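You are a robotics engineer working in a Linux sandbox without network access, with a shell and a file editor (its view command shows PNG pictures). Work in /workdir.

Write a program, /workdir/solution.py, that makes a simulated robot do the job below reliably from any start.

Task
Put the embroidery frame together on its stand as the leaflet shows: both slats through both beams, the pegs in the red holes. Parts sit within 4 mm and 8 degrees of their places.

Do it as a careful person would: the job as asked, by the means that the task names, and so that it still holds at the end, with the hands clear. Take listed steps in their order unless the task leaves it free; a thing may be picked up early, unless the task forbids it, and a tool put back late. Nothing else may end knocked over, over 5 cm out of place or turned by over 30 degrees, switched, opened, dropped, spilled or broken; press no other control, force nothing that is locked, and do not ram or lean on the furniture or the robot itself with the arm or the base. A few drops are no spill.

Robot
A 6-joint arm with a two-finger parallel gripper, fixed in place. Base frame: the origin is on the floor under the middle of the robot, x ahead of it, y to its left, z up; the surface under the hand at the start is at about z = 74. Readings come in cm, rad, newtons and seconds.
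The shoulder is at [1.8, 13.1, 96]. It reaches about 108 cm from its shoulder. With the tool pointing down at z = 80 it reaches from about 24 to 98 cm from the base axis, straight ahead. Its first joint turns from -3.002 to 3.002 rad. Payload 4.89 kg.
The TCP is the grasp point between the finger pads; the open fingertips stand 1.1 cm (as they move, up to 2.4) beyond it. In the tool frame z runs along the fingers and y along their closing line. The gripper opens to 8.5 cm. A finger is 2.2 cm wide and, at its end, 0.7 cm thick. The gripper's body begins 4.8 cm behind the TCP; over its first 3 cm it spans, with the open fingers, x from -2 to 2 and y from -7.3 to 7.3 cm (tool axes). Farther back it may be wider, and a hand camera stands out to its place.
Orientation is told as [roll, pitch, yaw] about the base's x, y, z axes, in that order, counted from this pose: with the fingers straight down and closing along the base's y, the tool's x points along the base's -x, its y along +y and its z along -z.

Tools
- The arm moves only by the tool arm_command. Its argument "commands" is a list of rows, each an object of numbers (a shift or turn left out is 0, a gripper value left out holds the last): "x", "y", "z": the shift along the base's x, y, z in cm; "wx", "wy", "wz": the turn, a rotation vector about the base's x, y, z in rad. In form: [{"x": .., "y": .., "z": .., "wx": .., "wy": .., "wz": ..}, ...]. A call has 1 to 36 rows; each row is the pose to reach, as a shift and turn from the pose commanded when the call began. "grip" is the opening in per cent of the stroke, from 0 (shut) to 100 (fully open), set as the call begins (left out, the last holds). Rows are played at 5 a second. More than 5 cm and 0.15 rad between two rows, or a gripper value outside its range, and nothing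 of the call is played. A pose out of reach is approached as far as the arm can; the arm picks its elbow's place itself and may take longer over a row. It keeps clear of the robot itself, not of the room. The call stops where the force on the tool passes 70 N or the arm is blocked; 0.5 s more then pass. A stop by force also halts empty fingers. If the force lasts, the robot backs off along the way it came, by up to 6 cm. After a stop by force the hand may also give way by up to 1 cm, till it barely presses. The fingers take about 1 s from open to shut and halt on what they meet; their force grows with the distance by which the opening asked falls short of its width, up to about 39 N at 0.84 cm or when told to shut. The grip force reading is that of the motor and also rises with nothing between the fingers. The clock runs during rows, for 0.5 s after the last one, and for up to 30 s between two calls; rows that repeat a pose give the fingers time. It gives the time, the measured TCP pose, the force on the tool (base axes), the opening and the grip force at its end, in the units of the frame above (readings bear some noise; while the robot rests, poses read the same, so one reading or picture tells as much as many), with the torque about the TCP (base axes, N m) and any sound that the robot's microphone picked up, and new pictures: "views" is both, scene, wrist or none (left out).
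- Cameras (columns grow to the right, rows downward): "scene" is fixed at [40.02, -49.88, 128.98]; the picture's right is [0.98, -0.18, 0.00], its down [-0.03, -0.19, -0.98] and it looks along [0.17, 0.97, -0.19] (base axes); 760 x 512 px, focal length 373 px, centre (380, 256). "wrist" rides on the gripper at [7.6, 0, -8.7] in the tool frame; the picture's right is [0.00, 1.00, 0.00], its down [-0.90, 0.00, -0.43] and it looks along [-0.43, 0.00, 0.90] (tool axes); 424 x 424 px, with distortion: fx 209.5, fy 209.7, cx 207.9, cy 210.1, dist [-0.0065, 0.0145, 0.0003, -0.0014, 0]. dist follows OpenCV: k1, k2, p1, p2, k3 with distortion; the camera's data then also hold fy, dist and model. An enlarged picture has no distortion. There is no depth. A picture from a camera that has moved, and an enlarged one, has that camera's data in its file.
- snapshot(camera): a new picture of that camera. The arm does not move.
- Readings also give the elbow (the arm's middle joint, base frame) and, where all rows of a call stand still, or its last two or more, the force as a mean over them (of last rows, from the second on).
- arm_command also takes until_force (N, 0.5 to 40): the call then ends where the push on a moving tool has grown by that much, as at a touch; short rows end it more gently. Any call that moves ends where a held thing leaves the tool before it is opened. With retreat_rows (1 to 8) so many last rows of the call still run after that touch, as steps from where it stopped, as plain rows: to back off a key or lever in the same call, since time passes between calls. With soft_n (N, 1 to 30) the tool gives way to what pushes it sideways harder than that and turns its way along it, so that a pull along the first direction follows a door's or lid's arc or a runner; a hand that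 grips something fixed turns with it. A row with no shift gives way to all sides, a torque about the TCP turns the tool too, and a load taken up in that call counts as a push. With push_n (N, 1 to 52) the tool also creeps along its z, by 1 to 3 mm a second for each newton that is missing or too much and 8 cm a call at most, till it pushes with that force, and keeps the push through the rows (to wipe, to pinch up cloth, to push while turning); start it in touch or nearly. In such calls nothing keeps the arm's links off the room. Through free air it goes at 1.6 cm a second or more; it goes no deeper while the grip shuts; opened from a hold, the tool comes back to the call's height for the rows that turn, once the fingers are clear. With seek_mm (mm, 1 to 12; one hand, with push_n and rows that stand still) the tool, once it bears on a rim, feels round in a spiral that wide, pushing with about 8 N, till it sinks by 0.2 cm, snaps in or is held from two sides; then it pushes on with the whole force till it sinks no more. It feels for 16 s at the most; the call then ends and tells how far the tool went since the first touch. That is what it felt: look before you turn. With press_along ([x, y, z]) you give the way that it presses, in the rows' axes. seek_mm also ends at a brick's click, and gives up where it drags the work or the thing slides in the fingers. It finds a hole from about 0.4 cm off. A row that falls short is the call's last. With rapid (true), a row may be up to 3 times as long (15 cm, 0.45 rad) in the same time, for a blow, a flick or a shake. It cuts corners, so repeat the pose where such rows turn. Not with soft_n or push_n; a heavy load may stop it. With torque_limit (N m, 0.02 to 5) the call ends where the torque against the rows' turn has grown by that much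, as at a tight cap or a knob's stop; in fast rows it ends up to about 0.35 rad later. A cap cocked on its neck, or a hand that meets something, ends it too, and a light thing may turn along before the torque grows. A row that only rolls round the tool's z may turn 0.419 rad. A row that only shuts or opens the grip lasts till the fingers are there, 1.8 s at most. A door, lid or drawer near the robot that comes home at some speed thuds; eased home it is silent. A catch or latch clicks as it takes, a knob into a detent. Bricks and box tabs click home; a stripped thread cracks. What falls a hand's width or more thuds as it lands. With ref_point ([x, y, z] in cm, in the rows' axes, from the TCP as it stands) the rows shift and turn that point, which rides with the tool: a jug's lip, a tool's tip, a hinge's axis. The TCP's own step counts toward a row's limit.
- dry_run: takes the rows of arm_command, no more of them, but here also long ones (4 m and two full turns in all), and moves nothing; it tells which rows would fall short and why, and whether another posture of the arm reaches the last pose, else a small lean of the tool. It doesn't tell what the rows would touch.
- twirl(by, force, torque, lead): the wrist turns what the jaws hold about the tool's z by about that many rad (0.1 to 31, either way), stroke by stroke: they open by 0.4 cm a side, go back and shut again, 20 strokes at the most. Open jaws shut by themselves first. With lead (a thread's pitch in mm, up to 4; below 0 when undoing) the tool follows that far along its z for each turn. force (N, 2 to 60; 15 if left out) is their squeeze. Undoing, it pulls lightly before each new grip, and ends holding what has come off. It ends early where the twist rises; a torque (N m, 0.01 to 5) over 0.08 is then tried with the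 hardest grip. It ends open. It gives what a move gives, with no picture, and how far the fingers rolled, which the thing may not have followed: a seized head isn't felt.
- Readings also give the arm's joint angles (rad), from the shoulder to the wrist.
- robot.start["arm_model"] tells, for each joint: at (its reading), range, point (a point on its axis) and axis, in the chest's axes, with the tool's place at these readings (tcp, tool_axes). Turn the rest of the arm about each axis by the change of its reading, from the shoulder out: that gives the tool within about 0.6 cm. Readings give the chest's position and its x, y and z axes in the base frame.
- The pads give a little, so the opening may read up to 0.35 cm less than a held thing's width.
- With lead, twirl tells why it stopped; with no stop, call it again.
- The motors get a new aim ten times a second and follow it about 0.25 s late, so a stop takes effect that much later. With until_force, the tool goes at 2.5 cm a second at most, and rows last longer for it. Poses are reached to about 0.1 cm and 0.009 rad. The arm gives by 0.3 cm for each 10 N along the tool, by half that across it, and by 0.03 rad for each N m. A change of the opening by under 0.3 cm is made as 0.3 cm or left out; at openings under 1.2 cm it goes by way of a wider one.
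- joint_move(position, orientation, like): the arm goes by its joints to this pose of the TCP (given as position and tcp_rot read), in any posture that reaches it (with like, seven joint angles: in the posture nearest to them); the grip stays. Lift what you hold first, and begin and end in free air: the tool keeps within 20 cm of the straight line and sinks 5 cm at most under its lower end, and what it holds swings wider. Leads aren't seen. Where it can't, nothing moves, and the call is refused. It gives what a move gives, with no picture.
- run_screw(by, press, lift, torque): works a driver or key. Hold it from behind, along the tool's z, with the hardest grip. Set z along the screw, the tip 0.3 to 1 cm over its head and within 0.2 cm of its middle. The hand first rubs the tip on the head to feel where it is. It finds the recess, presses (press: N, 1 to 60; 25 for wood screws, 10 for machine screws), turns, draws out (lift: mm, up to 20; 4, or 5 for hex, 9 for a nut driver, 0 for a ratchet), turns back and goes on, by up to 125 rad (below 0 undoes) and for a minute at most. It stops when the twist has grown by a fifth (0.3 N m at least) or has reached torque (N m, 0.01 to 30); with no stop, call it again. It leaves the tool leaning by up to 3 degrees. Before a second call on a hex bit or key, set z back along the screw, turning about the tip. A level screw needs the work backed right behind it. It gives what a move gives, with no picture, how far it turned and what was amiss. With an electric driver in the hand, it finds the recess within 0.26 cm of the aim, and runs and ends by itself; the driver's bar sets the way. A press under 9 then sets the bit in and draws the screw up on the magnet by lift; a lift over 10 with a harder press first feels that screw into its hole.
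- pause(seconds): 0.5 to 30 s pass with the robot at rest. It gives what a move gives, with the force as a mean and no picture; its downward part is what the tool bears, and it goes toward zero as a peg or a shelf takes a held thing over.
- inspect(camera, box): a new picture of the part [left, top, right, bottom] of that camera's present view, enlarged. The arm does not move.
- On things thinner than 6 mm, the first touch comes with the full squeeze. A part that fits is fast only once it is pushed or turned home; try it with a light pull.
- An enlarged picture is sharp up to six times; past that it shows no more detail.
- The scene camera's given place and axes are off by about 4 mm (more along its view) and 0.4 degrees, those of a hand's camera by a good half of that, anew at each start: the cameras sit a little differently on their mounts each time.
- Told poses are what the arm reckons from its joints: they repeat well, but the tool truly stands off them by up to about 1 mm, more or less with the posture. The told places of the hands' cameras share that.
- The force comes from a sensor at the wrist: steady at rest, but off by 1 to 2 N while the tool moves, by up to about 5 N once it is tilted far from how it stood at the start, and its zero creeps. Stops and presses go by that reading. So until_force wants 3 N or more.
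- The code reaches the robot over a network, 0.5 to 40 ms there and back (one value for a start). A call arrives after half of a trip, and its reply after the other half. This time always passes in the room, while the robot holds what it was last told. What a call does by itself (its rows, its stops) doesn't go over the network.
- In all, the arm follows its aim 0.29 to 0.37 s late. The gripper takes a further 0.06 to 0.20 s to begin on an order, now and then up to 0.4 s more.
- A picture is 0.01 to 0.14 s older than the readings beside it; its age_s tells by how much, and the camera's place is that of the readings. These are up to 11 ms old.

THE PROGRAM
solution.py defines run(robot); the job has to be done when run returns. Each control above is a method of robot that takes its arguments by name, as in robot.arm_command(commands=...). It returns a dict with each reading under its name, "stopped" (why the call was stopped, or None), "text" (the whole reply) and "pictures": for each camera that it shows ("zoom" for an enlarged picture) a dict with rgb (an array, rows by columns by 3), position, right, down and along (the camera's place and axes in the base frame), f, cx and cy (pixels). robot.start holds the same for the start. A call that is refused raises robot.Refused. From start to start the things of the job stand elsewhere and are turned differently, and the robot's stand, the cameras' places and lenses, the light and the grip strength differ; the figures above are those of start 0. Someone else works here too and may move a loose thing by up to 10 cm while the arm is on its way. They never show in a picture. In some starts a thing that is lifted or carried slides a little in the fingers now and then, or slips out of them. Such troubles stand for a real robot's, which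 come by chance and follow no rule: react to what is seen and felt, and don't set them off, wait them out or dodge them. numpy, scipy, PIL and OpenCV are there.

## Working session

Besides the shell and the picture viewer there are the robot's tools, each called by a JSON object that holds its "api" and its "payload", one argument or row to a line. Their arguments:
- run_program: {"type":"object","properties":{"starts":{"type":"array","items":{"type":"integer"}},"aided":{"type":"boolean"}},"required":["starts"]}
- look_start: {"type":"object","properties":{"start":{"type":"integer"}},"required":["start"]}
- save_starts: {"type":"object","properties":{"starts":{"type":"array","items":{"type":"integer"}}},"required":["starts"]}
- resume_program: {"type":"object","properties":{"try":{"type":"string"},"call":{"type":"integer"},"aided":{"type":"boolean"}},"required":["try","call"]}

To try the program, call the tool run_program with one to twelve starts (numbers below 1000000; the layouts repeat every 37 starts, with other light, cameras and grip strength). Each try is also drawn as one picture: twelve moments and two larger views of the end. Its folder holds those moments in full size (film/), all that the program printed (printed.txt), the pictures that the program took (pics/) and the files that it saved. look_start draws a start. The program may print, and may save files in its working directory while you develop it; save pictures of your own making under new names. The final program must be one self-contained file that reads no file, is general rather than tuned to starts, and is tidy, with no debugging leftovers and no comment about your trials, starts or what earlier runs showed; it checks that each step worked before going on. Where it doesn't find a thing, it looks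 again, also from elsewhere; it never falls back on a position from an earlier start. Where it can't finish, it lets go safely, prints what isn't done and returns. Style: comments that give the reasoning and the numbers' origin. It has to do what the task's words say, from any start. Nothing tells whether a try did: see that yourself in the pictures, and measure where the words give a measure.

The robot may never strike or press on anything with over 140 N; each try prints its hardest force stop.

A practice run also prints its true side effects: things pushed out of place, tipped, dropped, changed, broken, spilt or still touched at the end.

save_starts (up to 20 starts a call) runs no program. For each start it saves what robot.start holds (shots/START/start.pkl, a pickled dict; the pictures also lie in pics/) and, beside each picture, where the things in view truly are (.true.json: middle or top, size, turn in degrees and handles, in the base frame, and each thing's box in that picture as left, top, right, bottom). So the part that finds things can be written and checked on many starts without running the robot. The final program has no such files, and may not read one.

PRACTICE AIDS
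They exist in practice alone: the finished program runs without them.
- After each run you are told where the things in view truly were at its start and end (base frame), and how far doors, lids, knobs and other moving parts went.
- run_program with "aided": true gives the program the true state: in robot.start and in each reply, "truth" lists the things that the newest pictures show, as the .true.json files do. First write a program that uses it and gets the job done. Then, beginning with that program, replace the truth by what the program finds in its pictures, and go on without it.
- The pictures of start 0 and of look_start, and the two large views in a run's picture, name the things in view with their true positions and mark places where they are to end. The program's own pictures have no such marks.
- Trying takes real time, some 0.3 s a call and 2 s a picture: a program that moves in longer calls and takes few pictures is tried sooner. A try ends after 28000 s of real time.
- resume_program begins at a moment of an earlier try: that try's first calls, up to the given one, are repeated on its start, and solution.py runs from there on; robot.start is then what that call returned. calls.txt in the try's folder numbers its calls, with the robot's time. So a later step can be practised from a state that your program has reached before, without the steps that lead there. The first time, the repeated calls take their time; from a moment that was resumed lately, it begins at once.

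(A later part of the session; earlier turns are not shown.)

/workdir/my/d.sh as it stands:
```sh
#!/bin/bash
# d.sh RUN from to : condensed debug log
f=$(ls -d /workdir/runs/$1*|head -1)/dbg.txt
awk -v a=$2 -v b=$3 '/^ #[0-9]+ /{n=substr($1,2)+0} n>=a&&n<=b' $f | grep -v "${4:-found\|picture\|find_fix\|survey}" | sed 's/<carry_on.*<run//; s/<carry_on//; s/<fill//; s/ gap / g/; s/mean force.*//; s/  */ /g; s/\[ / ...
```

```bash
cd /workdir; my/d.sh 023_start51 160 380 "picture\|find_fix\|survey\|found\|travel<look\|review\|check_frame\|look_closely\|measure\|in hand\|take<adv\|let_go" | cut -c1-150 | awk '/enter_slot/{n++; if(n>14&&n%4)next} {print}' | head -64; grep -n "found" runs/023_start51/dbg.txt | sed 's/.*| loose//' | uniq -c | tr '\n' ';'
```

```text
 #160 t354 travel<thread_slat<advance r17 [27.86, 58.49, 86.81] g2.60 F[1.2, 0.5, -0.1] 
 #162 t358 bring<thread_slat<advance r13 [27.88, 58.53, 80.94] g2.60 F[-0.1, 0.0, 0.1] 
 #164 t359 bring<enter_slot<thread_slat r2 [27.77, 58.5, 81.04] g2.60 F[0.4, -0.1, -0.2] 
== GREMLIN drops slat [36.25 49.49 79.59] y-46.65 t[0.06 0 ]
 #165 t361 bring<enter_slot<thread_slat r2 [27.77, 58.49, 81.05] g4.64 F[0.3, -0.3, 0.3] 
 #166 t363 bring<enter_slot<thread_slat r2 [27.77, 58.49, 81.05] g0.00 F[0.4, 0.0, 0.2] 
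>>>> Looking again, for the slat was dropped on purpose.
== take slat at [74.38 6.48 76.3 ] y-48.34 t[0 0] cost 1.2 along -12.4 fingers [0. 0 -1.] g4.2 goal [53.93 30.77 79.55] y-46.76 t[0. 0]
 #196 t428 rise<travel<thread_slat r20 [66.16, 15.8, 86.84] g2.60 F[-0.3, -0.6, -1.0] 
 #197 t432 travel<thread_slat<advance r17 [27.79, 58.58, 86.85] g2.60 F[0.2, -0.6, 0.1] 
 #199 t436 bring<thread_slat<advance r13 [27.8, 58.55, 80.96] g2.60 F[-0.2, -0.2, 0.1] 
 #201 t437 bring<enter_slot<thread_slat r2 [27.8, 58.55, 80.97] g2.60 F[-0.2, 0.1, 0.2] 
 #202 t438 bring<enter_slot<thread_slat r2 [27.83, 58.65, 80.94] g2.60 F[-0.4, -0.3, -0.3] 
 #203 t441 bring<enter_slot<thread_slat r12 [29.53, 56.81, 80.99] g2.60 F[-0.5, 0.7, 0.6] 
 #205 t448 bring<enter_slot<thread_slat r30 [39.36, 46.24, 81.02] g2.60 F[-0.6, 1.4, 1.3] 
 #206 t449 bring<enter_slot<thread_slat r2 [39.37, 46.24, 80.99] g2.60 F[-0.3, 0.6, 2.2] 
 #207 t452 bring<enter_slot<thread_slat r12 [41.05, 44.47, 80.99] g2.60 F[-1.3, -0.5, 1.6] 
 #209 t456 bring<thread_slat<advance r14 [45.46, 39.74, 81.03] g2.60 F[-0.9, 1.2, -0.4] 
 #211 t458 bring<thread_slat<advance r2 [45.46, 39.74, 81.03] g2.60 F[-0.7, 0.9, -0.5] 
 #212 t459 release<advance r2 [45.46, 39.74, 81.03] g3.64 F[-1.1, 0.3, -0.3] 
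== take slat at [35.54 49.47 75.38] y135.81 t[-3.92 -0.11] cost 2.4 along -6.0 fingers [0. 0 -1.] g4.2 goal [65.76 41.76 79.55] y133.28 t[0. 0]
 #229 t500 rise<travel<thread_slat r23 [39.85, 45.34, 87.8] g2.60 F[0.0, -0.1, -2.1] 
 #230 t505 travel<thread_slat<advance r18 [87.65, 18.61, 86.85] g2.60 F[-0.5, 0.2, 0.3] 
 #232 t508 bring<thread_slat<advance r13 [87.57, 18.57, 81.04] g2.60 F[-0.2, -0.2, 0.2] 
 #234 t509 bring<enter_slot<thread_slat r2 [87.57, 18.57, 81.05] g2.60 F[-0.1, -0.1, 0.1] 
 #235 t511 bring<enter_slot<thread_slat r2 [87.57, 18.57, 81.05] g2.60 F[-0.1, -0.3, 0.0] 
 #236 t514 bring<enter_slot<thread_slat r12 [85.82, 20.28, 81.06] g2.60 F[0.4, -0.2, 1.3] 
 #238 t521 bring<enter_slot<thread_slat r30 [75.99, 30.78, 81.16] g2.60 F[1.5, -2.1, 3.5] 
 #239 t522 bring<enter_slot<thread_slat r2 [75.97, 30.83, 81.06] g2.60 F[0.6, -1.9, 5.7] 
 #242 t525 enter_slot<thread_slat<advance r3 [76.04, 30.74, 80.95] g2.60 F[-1.8, 0.6, 3.1] 
 #247 t532 enter_slot<thread_slat<advance r6 [76.17, 30.8, 81.05] g2.60 F[-1.1, 0.3, -0.8] 
 #252 t540 enter_slot<thread_slat<advance r6 [76.03, 30.7, 81.01] g2.60 F[0.4, 1.7, -0.3] 
 #257 t547 enter_slot<thread_slat<advance r6 [76.16, 30.81, 81.0] g2.60 F[-0.2, 0.5, -1.0] 
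 #262 t553 enter_slot<thread_slat<advance r3 [75.92, 30.78, 81.01] g2.60 F[-1.3, 0.9, 3.5] 
 #267 t559 enter_slot<thread_slat<advance r3 [75.9, 30.87, 80.84] g2.60 F[-1.6, 1.2, 3.6] 
 #272 t567 enter_slot<thread_slat<advance r6 [75.93, 30.82, 80.94] g2.60 F[-0.3, 0.2, -0.4] 
>>>> Looking again, for the slat does not go into its slot.
>>>> Looking again, for a beam does not sit in its place.
== take beam at [54.25 41.93 80.4 ] y46.07 t[-2.84 2.2 ] cost 0.0 along 0.0 fingers [0. 0 -1.] g4.6 goal [53.96 42.42 79.55] y43.50 t[0 0]
 #321 t678 bring<lay_beam<advance r4 [54.21, 42.44, 83.15] g3.00 F[-0.6, -0.5, -4.1] 
 #323 t680 bring<lay_beam<advance r3 [54.01, 42.39, 83.86] g3.00 F[0.4, 0.0, -3.4] 
 #324 t682 bring<lay_beam<advance r10 [54.01, 42.44, 82.89] g3.00 F[0.1, 0.5, -1.4] 
 #325 t684 lay_beam<advance r9 [54.21, 42.63, 82.84] g3.00 F[-1.1, -1.3, -1.9] row 6: TOUCH
 #326 t686 lay_beam<advance r8 [54.07, 42.52, 82.25] g3.00 F[-0.8, 1.6, -1.1] 
 #327 t688 bring<lay_beam<advance r11 [54.07, 42.57, 81.91] g3.00 F[-1.0, 1.6, -0.8] row 6: TOUCH
 #328 t689 release<advance r2 [54.06, 42.56, 81.91] g4.04 F[-0.1, 0.1, 0.4] 
>>>> Looking again, for a beam does not sit in its place.
== take beam at [65.35 30.1 80.27] y43.29 t[-2.62 -3.14] cost 0.0 along 0.0 fingers [0. 0 -1.] g4.6 goal [65.57 30.14 79.55] y43.45 t[0 0]
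 #361 t757 bring<lay_beam<advance r4 [65.67, 30.09, 83.2] g3.00 F[0.3, 0.0, -3.0] 
 #363 t758 bring<lay_beam<advance r3 [65.53, 29.97, 84.01] g3.00 F[-0.3, 0.2, -3.9] 
 #364 t761 bring<lay_beam<advance r10 [65.54, 29.97, 83.0] g3.00 F[-0.2, -0.7, -3.4] 
 #365 t763 lay_beam<advance r9 [65.82, 30.27, 82.94] g3.00 F[-1.7, -0.5, -2.9] row 7: TOUCH
 #366 t765 lay_beam<advance r8 [65.69, 30.14, 82.32] g3.00 F[0.0, -0.4, -2.0] 
 #367 t767 bring<lay_beam<advance r12 [65.67, 30.13, 81.83] g3.00 F[-0.3, 0.2, -1.1] row 7: TOUCH
 #368 t768 release<advance r2 [65.66, 30.13, 81.84] g4.04 F[0.1, -0.1, 0.2] 
>>>> Looking again, for a slat does not sit in its place.
      1  bbppp;      1  bpbppp;      1  bpppbp;      3  bpppbpss;      1  bbppp;      1  bpbppp;      1  bpppbp;      3  bpppbpss;      1  bpppssbp;      1  ppsspbp;      1  sspbbppp;      2  sspppbbp;      2  pppbbpss;      1  pppbpssb;      1  ppbpssp;      4  ppbpsspb;      1  ppssbpp;      6  ppssppb;      1  ppsspbp;      1  ppsspp;      1  ppssppb;      1  ppsppbp;      1  ppsppbps;      2  ppsppbpbs;      1  pppppbss;      1  ppppbsp;      1  ppppbsps;      2  ppppsps;      3  ppppss;      1  pppsp;      2  pppp;      3  ppps;      3  pppsb;      1  pppsbs;      2  pppbss;      3  pppssb;      1  ppssbsp;      3  ppssspb;      4  ppsssps;      2  ppssssp;      1  ppsssps;      1  ppsps;      1  ppsp;      2  psp;      2  sp;      8  s;     54  ;
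```

```bash
cd /workdir && wc -l src/*.py && cat src/10_geom.py src/20_shapes.py
```

```text
  106 src/10_geom.py
  187 src/20_shapes.py
  259 src/30_vision.py
  266 src/35_finding.py
  143 src/40_arm.py
  274 src/50_bench.py
  226 src/60_plans.py
  466 src/70_job.py
 1927 total
import collections
import contextlib
import functools
import itertools

import cv2
import numpy as np
from scipy.ndimage import gaussian_filter1d
from scipy.spatial import ConvexHull
from scipy.spatial.transform import Rotation

# ----------------------------------------------------------------------------
# Geometry. Lengths are cm, angles rad, and a pose is a 4 x 4 matrix.
# ----------------------------------------------------------------------------

EX, EY, UP = np.eye(3)


def unit(v):
    return np.asarray(v, float) / max(np.linalg.norm(v), 1e-12)


def heading(angle):
    return np.array([np.cos(angle), np.sin(angle), 0.0])


def bearing(v):
    return np.arctan2(v[1], v[0])


def rot(rotvec):
    return cv2.Rodrigues(np.asarray(rotvec, float))[0]


def rotvec(matrix):
    return Rotation.from_matrix(matrix[:3, :3]).as_rotvec()


def pose(position=(0, 0, 0), rotation=np.eye(3)):
    t = np.eye(4)
    t[:3, :3], t[:3, 3] = rotation, position
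    return t


def flat_pose(position, yaw):
    return pose(position, rot(yaw * UP))


def inverse(t):
    return pose(-t[:3, 3] @ t[:3, :3], t[:3, :3].T)


def apply(t, points):
    return np.asarray(points, float) @ t[:3, :3].T + t[:3, 3]


def shifted(t, shift):
    return pose(t[:3, 3] + shift, t[:3, :3])


def nudged(t, step):
    """The pose after a shift and a turn (six numbers) in its own axes."""
    return t @ pose(step[:3], rot(step[3:]))


def swung(t, centre, turn):
    """The pose after a turn (a rotation vector) about a point."""
    return pose(centre, rot(turn)) @ shifted(t, -centre)


def reversed_ends(t):
    """The same place for a bar whose two ends are alike."""
    return t @ np.diag([-1.0, -1.0, 1.0, 1.0])


def wrapped(angle):
    return (angle + np.pi) % (2 * np.pi) - np.pi


def turn_between(a, b):
    """The shortest rotation that takes direction a to direction b."""
    axis = np.cross(a, b)
    return rot(unit(axis) * np.arctan2(np.linalg.norm(axis), np.dot(a, b)))


def distance(a, b):
    return np.linalg.norm(a[:3, 3] - b[:3, 3])


def angle_between(a, b):
    return np.linalg.norm(rotvec(a[:3, :3].T @ b[:3, :3]))


def corners(box):
    """A box is ((x0, x1), (y0, y1), (z0, z1))."""
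    return np.array(list(itertools.product(*box)), float)


def lattice(ends, spacing):
    """Points that fill a solid with eight corners, listed in the order of corners()."""
    cube = np.reshape(ends, (2, 2, 2, 3))
    shares = [np.linspace(0, 1, 1 + max(1, int(np.ceil(
        np.linalg.norm(np.diff(cube, axis=k), axis=3).max() / spacing)))) for k in range(3)]
    return np.einsum("ai,bj,ck,ijkn->abcn", *[np.c_[1 - s, s] for s in shares], cube).reshape(-1, 3)


# ----------------------------------------------------------------------------
# The kit. All sizes were measured in enlarged pictures of the hand camera.
# ----------------------------------------------------------------------------

OTHER, GREEN, WOOD, BROWN, RED, BLUE, WHITE, HAND = range(8)

TABLE_Z = 74.0
BEAM_HALF = np.array([13.0, 1.5, 1.55])
SLAT_HALF = np.array([15.0, 1.3, 0.4])
CRADLE_Y = 8.45         # the beams lie this far to either side of the stand's middle
CRADLE_FLOOR = 4.0      # above the table; the cradles' walls are 1.2 higher
CRADLE_WALL = 1.2
BEAM_TOP = CRADLE_FLOOR + 2 * BEAM_HALF[2]
SLOT_X = 8.1            # slots from the beam's middle, at half its height
SLOT_FLOOR = CRADLE_FLOOR + BEAM_HALF[2] - SLAT_HALF[2]
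RING_X = 6.2            # red holes from the slat's middle
PEG_RADIUS = 0.7
PEG_HEAD = 3.0
PEG_PIN = 1.6


class Patch:
    """A convex piece of one colour; its outline is what a picture is matched to."""

    def __init__(self, colour, points, rounding=0.0, painted=False):
        self.colour, self.points = colour, np.asarray(points, float)
        self.rounding = rounding    # radius of its edges, around the points
        self.painted = painted      # lies on the top face and shows from above only


class Shape:
    """How a kind of thing looks (patches) and what room it takes (boxes)."""

    def __init__(self, name, patches, boxes):
        self.name, self.patches, self.boxes = name, patches, np.array(boxes, float)
        self.colour = patches[0].colour
        self.filling = np.vstack([lattice(corners(box), 0.8) for box in self.boxes])
        self.bounds = np.array([self.boxes[:, :, 0].min(0), self.boxes[:, :, 1].max(0)])


def circle(radius, count=40):
    return radius * np.array([heading(a) for a in np.arange(count) * 2 * np.pi / count])


def rounded_box(colour, box, radius):
    return Patch(colour, corners(np.array(box) + [radius, -radius]), radius)


def bar(stations):
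    """Corners of cross sections (x, half width, half height) along a bar."""
    return np.vstack([corners(((x,), (-w, w), (-h, h))) for x, w, h in stations])


def turned(stations):
    """Points on circles (x, radius) about the x axis."""
    return np.vstack([np.roll(circle(r), 1, axis=1) + x * EX for x, r in stations])


def centred(half):
    return [(-h, h) for h in half]


# Long things run along their x. Sections in between keep an outline whole when
# one end of a held bar lies behind the camera.
BEAM = Shape("beam", [
    Patch(WOOD, bar([(x, *BEAM_HALF[1:]) for x in np.linspace(-13, 13, 5)])),
    Patch(BLUE, corners(((-6, 6), (-1, 1), (BEAM_HALF[2] + 0.05,))), painted=True),
], [centred(BEAM_HALF)])

SLAT = Shape("slat", [
    Patch(WOOD, bar([(x, *SLAT_HALF[1:]) for x in np.linspace(-13.8, 13.8, 7)]
                    + [(x, 0.95, 0.22) for x in (-15, 15)])),
    *[Patch(RED, circle(0.94) + (x, 0, 0.41), painted=True) for x in (-RING_X, RING_X)],
], [centred(SLAT_HALF)])

# A bar that was dropped may come to lie on the wrong side. A slat has its rings on both faces.
TOPPLED_BEAM, SLAT_ON_EDGE = (
    Shape(name, [Patch(WOOD, shape.patches[0].points[:, [0, 2, 1]])], shape.boxes[:, [0, 2, 1]])
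    for name, shape in (("toppled beam", BEAM), ("slat on edge", SLAT)))
RIGHTED = {TOPPLED_BEAM: BEAM, SLAT_ON_EDGE: SLAT}

# A peg's origin is at its shoulder, and its pin points along x.
PEG = Shape("peg", [
    Patch(RED, turned([(-PEG_HEAD, 0.5), (0.3 - PEG_HEAD, PEG_RADIUS), (0, PEG_RADIUS)])),
    Patch(RED, turned([(0, 0.3), (PEG_PIN - 0.25, 0.3), (PEG_PIN, 0.18)])),
], [((-PEG_HEAD, 0), (-0.7, 0.7), (-0.7, 0.7)), ((0, PEG_PIN), (-0.3, 0.3), (-0.3, 0.3))])

# The things below have their origin on the table. The beams run along the stand's x.
STAND_PLATE = ((-14.83, 14.83), (-11.5, 11.5), (0, 2.0))
STAND_POSTS = [(sorted((11.15 * a, 14.17 * a)), (y - 2.55, y + 2.55), (2.0, CRADLE_FLOOR + CRADLE_WALL))
               for a in (-1, 1) for y in (-CRADLE_Y, CRADLE_Y)]
STAND = Shape("stand", [rounded_box(BROWN, STAND_PLATE, 0.3)]
              + [rounded_box(BROWN, post, 0.05) for post in STAND_POSTS],
              [STAND_PLATE] + STAND_POSTS)

BLOCK_BOX = ((-10, 10), (-2.5, 2.5), (0, 2))
BLOCK = Shape("peg block", [rounded_box(BROWN, BLOCK_BOX, 0.02)], [BLOCK_BOX])

REST_BOXES = [((-10, 10), (-7.5, 7.5), (0, 0.9))] + [
    ((x - 0.45, x + 0.45), (-7.3, 7.3), (0.9, 1.9)) for x in (-7.9, 7.9)]
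REST = Shape("slat rest", [rounded_box(BROWN, box, 0.05) for box in REST_BOXES], REST_BOXES)

# The leaflet leans back by 30 degrees from its front edge (x); y points to its back.
LEAFLET = Shape("leaflet", [
    Patch(WHITE, [(x, y, z) for x in (-20.6, 20.6) for y, z in ((0, 0), (15, 25.6))]),
], [((-20.6, 20.6), (15 * k / 10, 18), (2.56 * k, 2.56 * (k + 1))) for k in range(10)])


class Thing:
    def __init__(self, shape, place, slack=None):
        self.shape, self.pose = shape, place
        self.slack = slack              # the ways in which its pose is open to doubt
        self.share = 0.0                # how much of its outline matched when it was found
        self.sharpness = 0.0            # and with how many pixels a cm it was seen

    @property
    def position(self):
        return self.pose[:3, 3]

    @property
    def axis(self):
        return self.pose[:3, 0]

    @property
    def kind(self):
        return RIGHTED.get(self.shape, self.shape)

    def spine(self):
        """Points along its middle line."""
        return apply(self.pose, np.outer(np.linspace(*self.shape.bounds[:, 0], 32)[1:-1], EX))

    def gap_to(self, points):
        """Each point's distance from the thing, below 0 inside it."""
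        local = apply(inverse(self.pose), points)[:, None]
        out = np.maximum(self.shape.boxes[:, :, 0] - local, local - self.shape.boxes[:, :, 1])
        return (np.linalg.norm(np.maximum(out, 0), axis=2) + np.minimum(out.max(2), 0)).min(1)

    def entry(self, eye, points):
        """How far along the ray from the eye (1 at its point) the thing begins; inf if missed."""
        start = apply(inverse(self.pose), eye)
        rays = apply(inverse(self.pose), points) - start + 1e-9
        faces = (self.shape.boxes - start[:, None]) / rays[:, None, :, None]
        near, far = faces.min(3).max(2), faces.max(3).min(2)
        return np.where((near < far) & (near > 0), near, np.inf).min(1)


# ----------------------------------------------------------------------------
# The hand, in the tool's axes: the maker's figures, and the rest from pictures.
# ----------------------------------------------------------------------------

FULL_GAP = 8.53
CAMERA = pose((7.576, 0, -8.718),
              np.array([[0, 1, 0], unit([-0.903, 0, -0.43]), unit([-0.43, 0, 0.903])]).T)


def fingertip(gap):
    """How far the tips stand beyond the TCP: the fingers swing on 5.7 cm links."""
    return np.sqrt(5.715 ** 2 - (gap / 2 - 0.5) ** 2) - 3.25


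def hand_pieces(gap):
    """The eight corners of each convex piece of both fingers and the palm."""
    tip, pad = fingertip(gap), gap / 2
    sections = [corners(((-half, half), (inner, outer), (z,))) for z, half, inner, outer in (
        (tip, 1.1, pad, pad + 0.7), (tip - 1.0, 1.1, pad, pad + 1.3),
        (tip - 3.7, 1.1, pad, pad + 1.3), (tip - 4.0, 2.0, pad, pad + 1.7),
        (tip - 5.6, 2.0, 0.7 * pad, pad + 3.2), (-8.0, 2.0, 0.5, 6.2 + 0.13 * gap))]
    finger = [np.vstack(pair) for pair in zip(sections, sections[1:])]
    palm = corners(((-2.0, 2.0), (-3.0, 3.0), (-5.0, -9.5)))
    return finger + [piece * (1, -1, 1) for piece in finger] + [palm]


@functools.lru_cache(maxsize=None)
def hand_balls(gap):
    """Balls (x, y, z, radius) that stand for the hand; the fingers' ends are drawn finely."""
    groups = [(lattice(piece, 0.45), 0.0) if piece[:, 2].min() > fingertip(gap) - 3.8
              else (lattice(piece, 1.6), 0.3) for piece in hand_pieces(gap)]
    groups += [
        (apply(CAMERA, lattice(corners(((-1.2, 1.2), (-1.2, 1.2), (-2.4, 0))), 1.2)), 0.3),
        (np.linspace((8.1, 0, -9.8), (3.5, 0, -14), 5), 1.2),                       # its strut
        (lattice(corners(((-5.4, -3), (-2.2, 2.2), (-12.3, -8.3))), 1.4), 0.3),     # plug box
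        (circle(3.75, 20) - 8.5 * UP, 0.3),
        (np.outer([-12.5, -15, -18, -21], UP), 4.6),
    ]
    return np.vstack([np.c_[points, np.full(len(points), radius)] for points, radius in groups])
```

```bash
cd /workdir && cat src/40_arm.py src/50_bench.py
```

```text
# ----------------------------------------------------------------------------
# The arm
# ----------------------------------------------------------------------------

# Sizes and joint ranges are those that robot.start["arm_model"] tells.
SHOULDER = np.array([6.0, 0.0, 96.0])   # on the first joint's axis
ARM_LENGTH = 42.5 + 39.2
ARM_FOLDED = 14.0
SIDE_OFFSET = 13.4
WRIST_LINK = 10.0
HAND_LENGTH = 24.2
ROLL_RANGE = 2.98                       # of the last joint's 3.054
DOWN = np.diag([-1.0, 1.0, -1.0])       # the tool's axes at roll = pitch = yaw = 0

MAX_ROWS = 36
ROW_TURN = 0.12                         # a row may turn by 0.15 rad and shift by 5 cm
# Paces in cm a row. A stop comes a good row late, and the arm takes 7 N for each
# mm of that, so where a touch is expected it creeps.
BRISK, GUARDED, CREEP = 4.0, 0.5, 0.12
TOUCH = 4.0                             # N; clear of the sensor's 1 to 2 N of drift


class Trouble(Exception):
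    """A step did not go as expected. The job looks again and goes on from what it sees."""


class Posture:
    """How the arm stands for a pose of the tool."""

    def __init__(self, tool):
        fingers = tool[:3, 2]
        wrist = tool[:3, 3] - HAND_LENGTH * fingers
        radius = max(np.hypot(*(wrist - SHOULDER)[:2]), SIDE_OFFSET)
        side = heading(bearing(wrist - SHOULDER) - np.arcsin(SIDE_OFFSET / radius) + np.pi / 2)
        link = unit(np.cross(fingers, side))
        knee = wrist - WRIST_LINK * link
        forearm = knee - SIDE_OFFSET * side
        stretch = np.linalg.norm(forearm - SHOULDER)
        self.roll = np.arctan2(np.cross(tool[:3, 0], link) @ fingers, -link @ tool[:3, 0])
        self.spare = min(ARM_LENGTH - stretch, stretch - 2 * ARM_FOLDED, 50 * (ROLL_RANGE - abs(self.roll)))
        joints = [wrist, (wrist + knee) / 2, knee, (knee + forearm) / 2, forearm]
        self.balls = np.c_[joints, np.full(len(joints), 6.0)]


def round_base(tool):
    """A pose as radius, bearing, height, lean (two numbers) and spin about the fingers.

    Even steps of these swing the arm round its base, and never past the last joint's stop.
    """
    out = tool[:3, 3] - SHOULDER
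    rotation = rot(-bearing(out) * UP) @ tool[:3, :3]
    lean = turn_between(-UP, rotation[:, 2])
    roll = Posture(tool).roll
    spin = wrapped(bearing((lean.T @ rotation @ DOWN)[:, 0]) + roll) - roll
    return np.r_[np.hypot(*out[:2]), bearing(out), tool[2, 3], rotvec(lean)[:2], spin]


def from_base(radius, angle, height, lean_x, lean_y, spin):
    position = SHOULDER + radius * heading(angle) + (height - SHOULDER[2]) * UP
    return pose(position, rot(angle * UP) @ rot((lean_x, lean_y, 0)) @ rot(spin * UP) @ DOWN)


def swing(a, b):
    """Poses a row apart, between two given by round_base."""
    change = np.abs(b - a)
    length = np.linalg.norm([change[0], change[1] * max(a[0], b[0]), change[2]])
    turn = np.hypot(*change[3:5]) + change[1] + change[5]
    count = int(np.ceil(max(length / BRISK, turn / ROW_TURN)))
    return [from_base(*(a + (b - a) * (k + 1) / count)) for k in range(count)]


def straight(a, b, pace):
    turn = rotvec(b[:3, :3] @ a[:3, :3].T)
    count = max(1, int(np.ceil(max(distance(a, b) / pace, np.linalg.norm(turn) * 15 / pace))))
    return [pose(a[:3, 3] + s * (b[:3, 3] - a[:3, 3]), rot(s * turn) @ a[:3, :3])
            for s in np.arange(1, count + 1) / count]


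class Arm:
    """Moves the tool, keeps track of what it holds, and takes pictures."""

    def __init__(self, robot):
        self.robot, self.lens = robot, Lens(CAMERA)
        self.held = self.in_hand = self.dropped = None
        self.opening = FULL_GAP     # how wide the fingers were last opened
        self.note(robot.start)
        self.aim = self.pose        # the pose last commanded, which rows count from

    def note(self, reply):
        rotation = Rotation.from_euler("xyz", reply["tcp_rot"]).as_matrix() @ DOWN
        self.pose, self.gap = pose(reply["position"], rotation), reply["finger_gap"]
        if self.held:
            self.held.pose = self.pose @ self.in_hand

    def follow(self, poses, gap=None, **options):
        """Go through these poses; False if a touch or anything else ended it early."""
        poses = poses + (poses[-1:] or [self.aim])      # the tool lags by a row or two
        if gap is not None:
            options["grip"] = float(np.clip(100 * gap / 8.5, 0, 100))
            self.opening = gap or self.opening
        for first in range(0, len(poses), MAX_ROWS):
            batch, gap_before = poses[first:first + MAX_ROWS], self.gap
            moves = [np.r_[p[:3, 3] - self.aim[:3, 3], rotvec(p[:3, :3] @ self.aim[:3, :3].T)] for p in batch]
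            rows = [dict(zip(("x", "y", "z", "wx", "wy", "wz"), move.tolist())) for move in moves]
            reply = self.robot.arm_command(commands=rows, **options)
            self.note(reply)
            self.aim = batch[-1]
            cut_short = reply["stopped"] or distance(self.pose, self.aim) > 0.6
            if cut_short:
                kept_turn = angle_between(self.pose, self.aim) < 0.012
                self.aim = pose(self.pose[:3, 3], (self.aim if kept_turn else self.pose)[:3, :3])
            if self.held and self.gap < gap_before - 0.5:
                self.dropped, self.held = self.held, None
                raise Trouble(f"the {self.dropped.shape.name} slipped out of the fingers")
            if cut_short:
                return False
        return True

    def feel(self, goal, pace=GUARDED, force=TOUCH, gap=None):
        """A straight move that ends at a touch; True if nothing was met."""
        if gap is None and distance(self.aim, goal) < 0.02 and angle_between(self.aim, goal) < 0.001:
            return True
        # At speed the sensor now and then tells of a touch in free air; a true one comes again.
        return any(self.follow(straight(self.aim, goal, pace), gap, until_force=force)
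                   for _ in range(1 + (pace >= GUARDED)))

    def set_gap(self, gap):
        self.follow([self.aim], gap)

    def picture(self, things, target=None, radius=None):
        """The hand camera's view without distortion: all of it, or a ball enlarged."""
        size = 424      # pixels; the focal length is about half of that
        centre, half = np.full(2, size / 2), size / 2
        if target is not None:
            x, y, depth = apply(inverse(self.pose @ self.lens.seat), target)
            half = np.clip(size / 2 * radius / depth, size / 12 + 1, size / 2)
            centre = np.clip(centre + size / 2 * np.array([x, y]) / depth, half, size - half)
        box = np.r_[centre - half, centre + half].round().astype(int).tolist()
        picture = self.robot.inspect(camera="wrist", box=box)["pictures"]["zoom"]
        self.lens.weigh(picture["rgb"])
        return View(picture, self.lens, self.pose, self.gap, things)


# ----------------------------------------------------------------------------
# The bench: where things are, and where there is room
# ----------------------------------------------------------------------------

HEADROOM = TABLE_Z + 10.5       # above the finished frame (9 cm) and whatever lies about
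ROBOT_BODY = Thing(Shape("robot", BLOCK.patches, [((-25, 22), (-25, 25), (0, 115))]), pose())

# A place in the frame is a shape, an end of the stand (x) and a side of it (y).
PLACES = ([(BEAM, 0, side) for side in (-1, 1)] + [(SLAT, end, 0) for end in (-1, 1)]
          + [(PEG, end, side) for end in (-1, 1) for side in (-1, 1)])


def on_table(radius, angle):
    """A point at the table's level, by its distance and bearing from the arm's base."""
    return SHOULDER + radius * heading(angle) + (TABLE_Z - SHOULDER[2]) * UP


def bulk(gap, shape=None, in_hand=None):
    """Balls in the tool's axes for the hand, and for a part in it."""
    hand = hand_balls(round(min(gap, FULL_GAP), 1))
    if shape is None:
        return hand
    return np.vstack([hand, np.c_[apply(in_hand, shape.filling), np.zeros(len(shape.filling))]])


def lowest(tool, balls):
    return (apply(tool, balls[:, :3])[:, 2] - balls[:, 3]).min()


def above(tool, balls):
    """The pose straight above at which the hand is clear of all low things."""
    return shifted(tool, max(HEADROOM - lowest(tool, balls), 0) * UP)


def depth_in(hull, points):
    """How far inside an outline on the table each point lies."""
    return -(points[:, :2] @ hull.equations[:, :2].T + hull.equations[:, 2]).max(1)


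def coincide(a, b):
    """Whether two things take up so much of the same room that they have to be one."""
    return np.mean(a.gap_to(b.spine()) < 0.4) > 0.3


def is_gone(view, part):
    """Whether a view shows a part's place, but not the part."""
    points = part.spine()
    labels = view.label_at(view.project(points))
    shown = labels != HAND
    for other in view.things:
        shown &= other.entry(view.eye, points) > 1
    colours = [patch.colour for patch in part.shape.patches]
    return shown.mean() > 0.6 and np.isin(labels[shown], colours).mean() < 0.4


class Bench:
    def __init__(self):
        self.fixtures, self.loose = [], []
        self.fitted = {}                # the part in each filled place
        self.green = np.zeros(MAP_CELLS.shape[:2], np.uint8)
        self.table = self.fence = None
        self.misses = []                # poses of the tool that were tried in vain

    @property
    def settled(self):
        return self.fixtures + list(self.fitted.values())

    @property
    def things(self):
        return self.settled + self.loose

    @property
    def stand(self):
        return next((thing for thing in self.fixtures if thing.shape is STAND), None)

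    def map_table(self, views):
        """Note where bare table shows. Walls may stand right behind it, so the arm keeps over it."""
        bare = (from_above(views, TABLE_Z) == GREEN).astype(np.uint8)
        self.green |= cv2.morphologyEx(bare, cv2.MORPH_OPEN, np.ones((5, 5)))
        self.table = ConvexHull(MAP_CELLS[self.green > 0])
        self.fence = ConvexHull(np.vstack([self.table.points[self.table.vertices], (SHOULDER + circle(50))[:, :2]]))

    def study(self, views):
        self.map_table(views)
        found = find_fixtures(views)
        for thing in found:     # the stand's x is counted away from the robot
            if thing.shape is STAND and thing.axis @ (thing.position - SHOULDER) < 0:
                thing.pose = reversed_ends(thing.pose)
        self.fixtures = list({thing.shape: thing for thing in self.fixtures + found}.values())
        for view in views:
            self.note_parts(view)
        for view in views:
            self.note_strays(view)

    def in_reach(self, part):
        away = np.hypot(*(part.position - SHOULDER)[:2])
        return depth_in(self.table, part.spine()).max() > -3 and away < ARM_LENGTH + HAND_LENGTH + 5

    def is_missing(self, kind):
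        known = sum(thing.kind is kind and thing.share > SURE for thing in self.things)
        return known < sum(place[0] is kind for place in PLACES)

    def note_strays(self, view):
        """While a bar is missing, look for one that lies on the wrong side."""
        missing = [kind for kind in (BEAM, SLAT) if self.is_missing(kind)]
        if missing:
            for part in filter(self.in_reach, find_by_wood(view, self.things, missing)):
                self.loose = [old for old in self.loose if not coincide(old, part) or old.share > part.share]
                if not any(coincide(old, part) for old in self.things):
                    self.loose.append(part)
        view.things = self.things

    def note_parts(self, view, least=LIKELY):
        """Bring the loose parts up to date with a view; gives those that it shows."""
        found = list(filter(self.in_reach, find_parts(view, self.settled, least)))
        kept, stale = [], []
        for old in self.loose:
            twins = [new for new in found if coincide(old, new)]
            if not twins and not is_gone(view, old):
                kept.append(old)
            elif len(twins) == 1 and distance(old.pose, twins[0].pose) < 3 and (
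                    old.share * old.sharpness > twins[0].share * twins[0].sharpness) and (
                    distance(old.pose, twins[0].pose) < 0.8 or old.shape is PEG and old.share > twins[0].share):
                kept.append(old)        # it has not moved, and was seen better before
                stale += twins
        self.loose = kept + [part for part in found if part not in stale]
        return found

    def goal(self, place):
        """The pose of the part in a place, from what carries it as that truly lies."""
        shape, end, side = place
        if shape is BEAM:
            return self.stand.pose @ pose((0, side * CRADLE_Y, CRADLE_FLOOR + BEAM_HALF[2]))
        if shape is SLAT:
            a, b = (apply(self.pose_in((BEAM, 0, k)), end * SLOT_X * EX) for k in (-1, 1))
            return flat_pose((a + b) / 2, bearing(b - a))
        return self.pose_in((SLAT, end, 0)) @ upright((side * RING_X, 0, SLAT_HALF[2]))

    def pose_in(self, place):
        return self.fitted[place].pose if place in self.fitted else self.goal(place)

    def sits_in(self, part, place):
        """The task allows 4 mm. Till it is pegged, a slat has to leave its red holes free of the beams."""
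        pegged = any((PEG, place[1], side) in self.fitted for side in (-1, 1))
        off = apply(inverse(self.goal(place)), part.spine()) - apply(inverse(part.pose), part.spine())
        return np.linalg.norm(off, axis=1).max() < 0.35 and (part.shape is not SLAT or pegged or abs(off[0, 0]) < 0.27)

    def review(self, views):
        """Note which places the views show filled; gives the parts that have left theirs.

        Beams carry slats and slats carry pegs, so each kind is judged only once the one before is complete.
        """
        amiss = {}
        for shape in (BEAM, SLAT, PEG):
            places = [place for place in PLACES if place[0] is shape]
            for place in places:
                goal = self.goal(place)
                part = Thing(shape, goal, ANYHOW)
                others = [thing for thing in self.things if thing.kind is not shape or not coincide(thing, part)]
                for view in views:
                    view.things = others
                part.share = fit([part], views, ANYHOW)
                if part.share > SURE and self.sits_in(part, place):
                    # Its height being as it should be, it is measured best as resting there.
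                    part.pose, part.slack = goal, STANDING if shape is PEG else RESTING
                    fit([part], views, part.slack)
                    self.fitted[place] = part
                    self.loose = [thing for thing in self.loose if thing in others]
                elif place in self.fitted:
                    amiss[place] = part
            if amiss or not all(place in self.fitted for place in places):
                break
        return amiss

    def slot_of(self, part):
        """The place to which a bar is tied: a slat by the slot it is in, a beam by slats in it; or None."""
        for place in PLACES[:4]:
            if place[0] is part.shape and place not in self.fitted:
                line = apply(inverse(self.goal(place)), part.spine())
                off = np.hypot(*line[:, 1:].T)
                if part.shape is BEAM and any(other[0] is SLAT for other in self.fitted) and off.max() < 3:
                    return place
                if part.shape is SLAT and ((np.abs(np.abs(line[:, 0]) - CRADLE_Y) < BEAM_HALF[1]) & (off < 0.8)).any():
                    return place
        return None

    def hindrances(self, part, place):
        """Loose parts to be moved first: those that lie on this one, and pegs that it would come to hide."""
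        shadow = Thing(place[0], shifted(self.goal(place), -CRADLE_FLOOR * UP))
        for other in self.loose:
            spine = other.spine()
            lies_on = part.gap_to(spine - (other.shape.bounds[1, 2] + 0.4) * UP).min() < 0 < part.gap_to(spine).min()
            if lies_on or other.shape is PEG and place[0] is not PEG and shadow.gap_to(spine).min() < 4:
                yield other

    def is_covered(self, part):
        """Whether the frame reaches over a peg, so that lifting that would lift the frame."""
        if part.shape is not PEG or abs(part.axis[2]) > 0.8:
            return False
        column = (apply(part.pose, PEG.filling) + np.arange(1.6, 8, 0.6)[:, None, None] * UP).reshape(-1, 3)
        return any(thing.gap_to(column).min() < -0.1 for thing in self.fitted.values())

    def failures_at(self, tool):
        return sum(distance(tool, other) < 1.5 and angle_between(tool, other) < 0.2 for other in self.misses)

    def gaps(self, points, without=(), horizon=9.0):
        """Each point's distance from the nearest thing or wall, as far as the horizon."""
        gaps = np.minimum(horizon, depth_in(self.fence, points))
        for thing in self.things + [ROBOT_BODY]:
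            if thing not in without:
                own = apply(inverse(thing.pose), points)
                near = ((own > thing.shape.bounds[0] - horizon) & (own < thing.shape.bounds[1] + horizon)).all(1)
                # The leaflet is thin card and only roughly measured: it gets a wider berth.
                gaps[near] = np.minimum(gaps[near], thing.gap_to(points[near]) - 1.0 * (thing.shape is LEAFLET))
        return gaps

    def room(self, tool, balls, without=(), spare=0.5):
        """The least distance of hand and wrist from anything; -1 if they cannot be there."""
        posture = Posture(tool)
        if posture.spare < spare or min(lowest(tool, balls), lowest(pose(), posture.balls)) < TABLE_Z:
            return -1.0
        return min((self.gaps(apply(tool, balls[:, :3]), without, 7.5) - balls[:, 3]).min(),
                   (self.gaps(posture.balls[:, :3], without) - posture.balls[:, 3]).min())

    def room_along(self, tools, balls, without=(), least=0.0):
        """The least room at these poses; it is not looked into further once there is too little."""
        room = np.inf
        for tool in tools:
            room = min(room, self.room(tool, balls, without))
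            if room < least:
                return -1.0
        return room

    def room_down(self, tool, balls, without=(), least=0.0):
        """The least room on the way straight down to a pose, in steps no thicker than a slat."""
        return self.room_along([tool] + straight(tool, above(tool, balls), 0.8), balls, without, least)

    def route(self, start, goal, balls):
        """A free way between two poses above the low things: direct, higher, or drawn in; or None."""
        a, b = round_base(start), round_base(goal)
        spare = min(0.7, Posture(start).spare, Posture(goal).spare) - 0.2
        margin = min(1.1, self.room(start, balls, (), spare), self.room(goal, balls, (), spare)) - 0.1
        detours = [[np.r_[min(p[0], radius), p[1], max(a[2], b[2]) + rise, p[3:]] for p in (a, b)]
                   for rise in (0, 6, 14, 24) for radius in (110, 88, 80, 68, 55)]
        for detour in [[]] + detours:
            stops = [a] + detour + [b]
            path = [tool for leg in zip(stops, stops[1:]) for tool in swing(*leg)]
            if all(lowest(tool, balls) > HEADROOM - 0.5 and self.room(tool, balls, (), spare) > margin for tool in path):
                return path
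        return None

    def free_spots(self, part):
        """Where a part can be laid by: a slat across the beams, else on bare table in easy reach."""
        if part.shape is SLAT and all((BEAM, 0, side) in self.fitted for side in (-1, 1)):
            for x, way in itertools.product((0, -3, 3), (-1, 1)):
                yield self.stand.pose @ flat_pose((x, 0, BEAM_TOP + SLAT_HALF[2]), way * np.pi / 2)
        margin = 5.0    # for the fingers, and for a peg that rolls a little
        bare = cv2.erode(self.green, np.ones((7, 7)))
        # A bar that lies on the wrong side is set on its lower edge, well past its tipping point.
        _, half_width, half_height = part.shape.bounds[1]
        roll = np.arctan2(half_width, half_height) + 0.2 if part.shape in RIGHTED else 0.0
        level = half_width * np.sin(roll) + half_height * np.cos(roll)
        spots = [on_table(radius, angle) + level * UP
                 for radius in range(52, 86, 4) for angle in np.arange(-np.pi, np.pi, 0.06)]
        for spot in sorted(spots, key=lambda spot: np.linalg.norm(spot - part.position)):
            for turn in (0.6, -0.6, 1.2, -1.2, 1.9, -1.9, 2.6, -2.6):
                place = pose(spot, rot((bearing(spot - SHOULDER) + turn) * UP) @ rot(roll * EX))
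                line = Thing(part.shape, place).spine()
                cells = np.rint(line[:, :2]).astype(int) + MAP_HALF
                if (bare[cells[:, 0], cells[:, 1]].all() and self.gaps(line, [part]).min() > margin
                        and min(self.stand.gap_to(line).min(), depth_in(self.table, line).min()) > 2 * margin):
                    yield place
```

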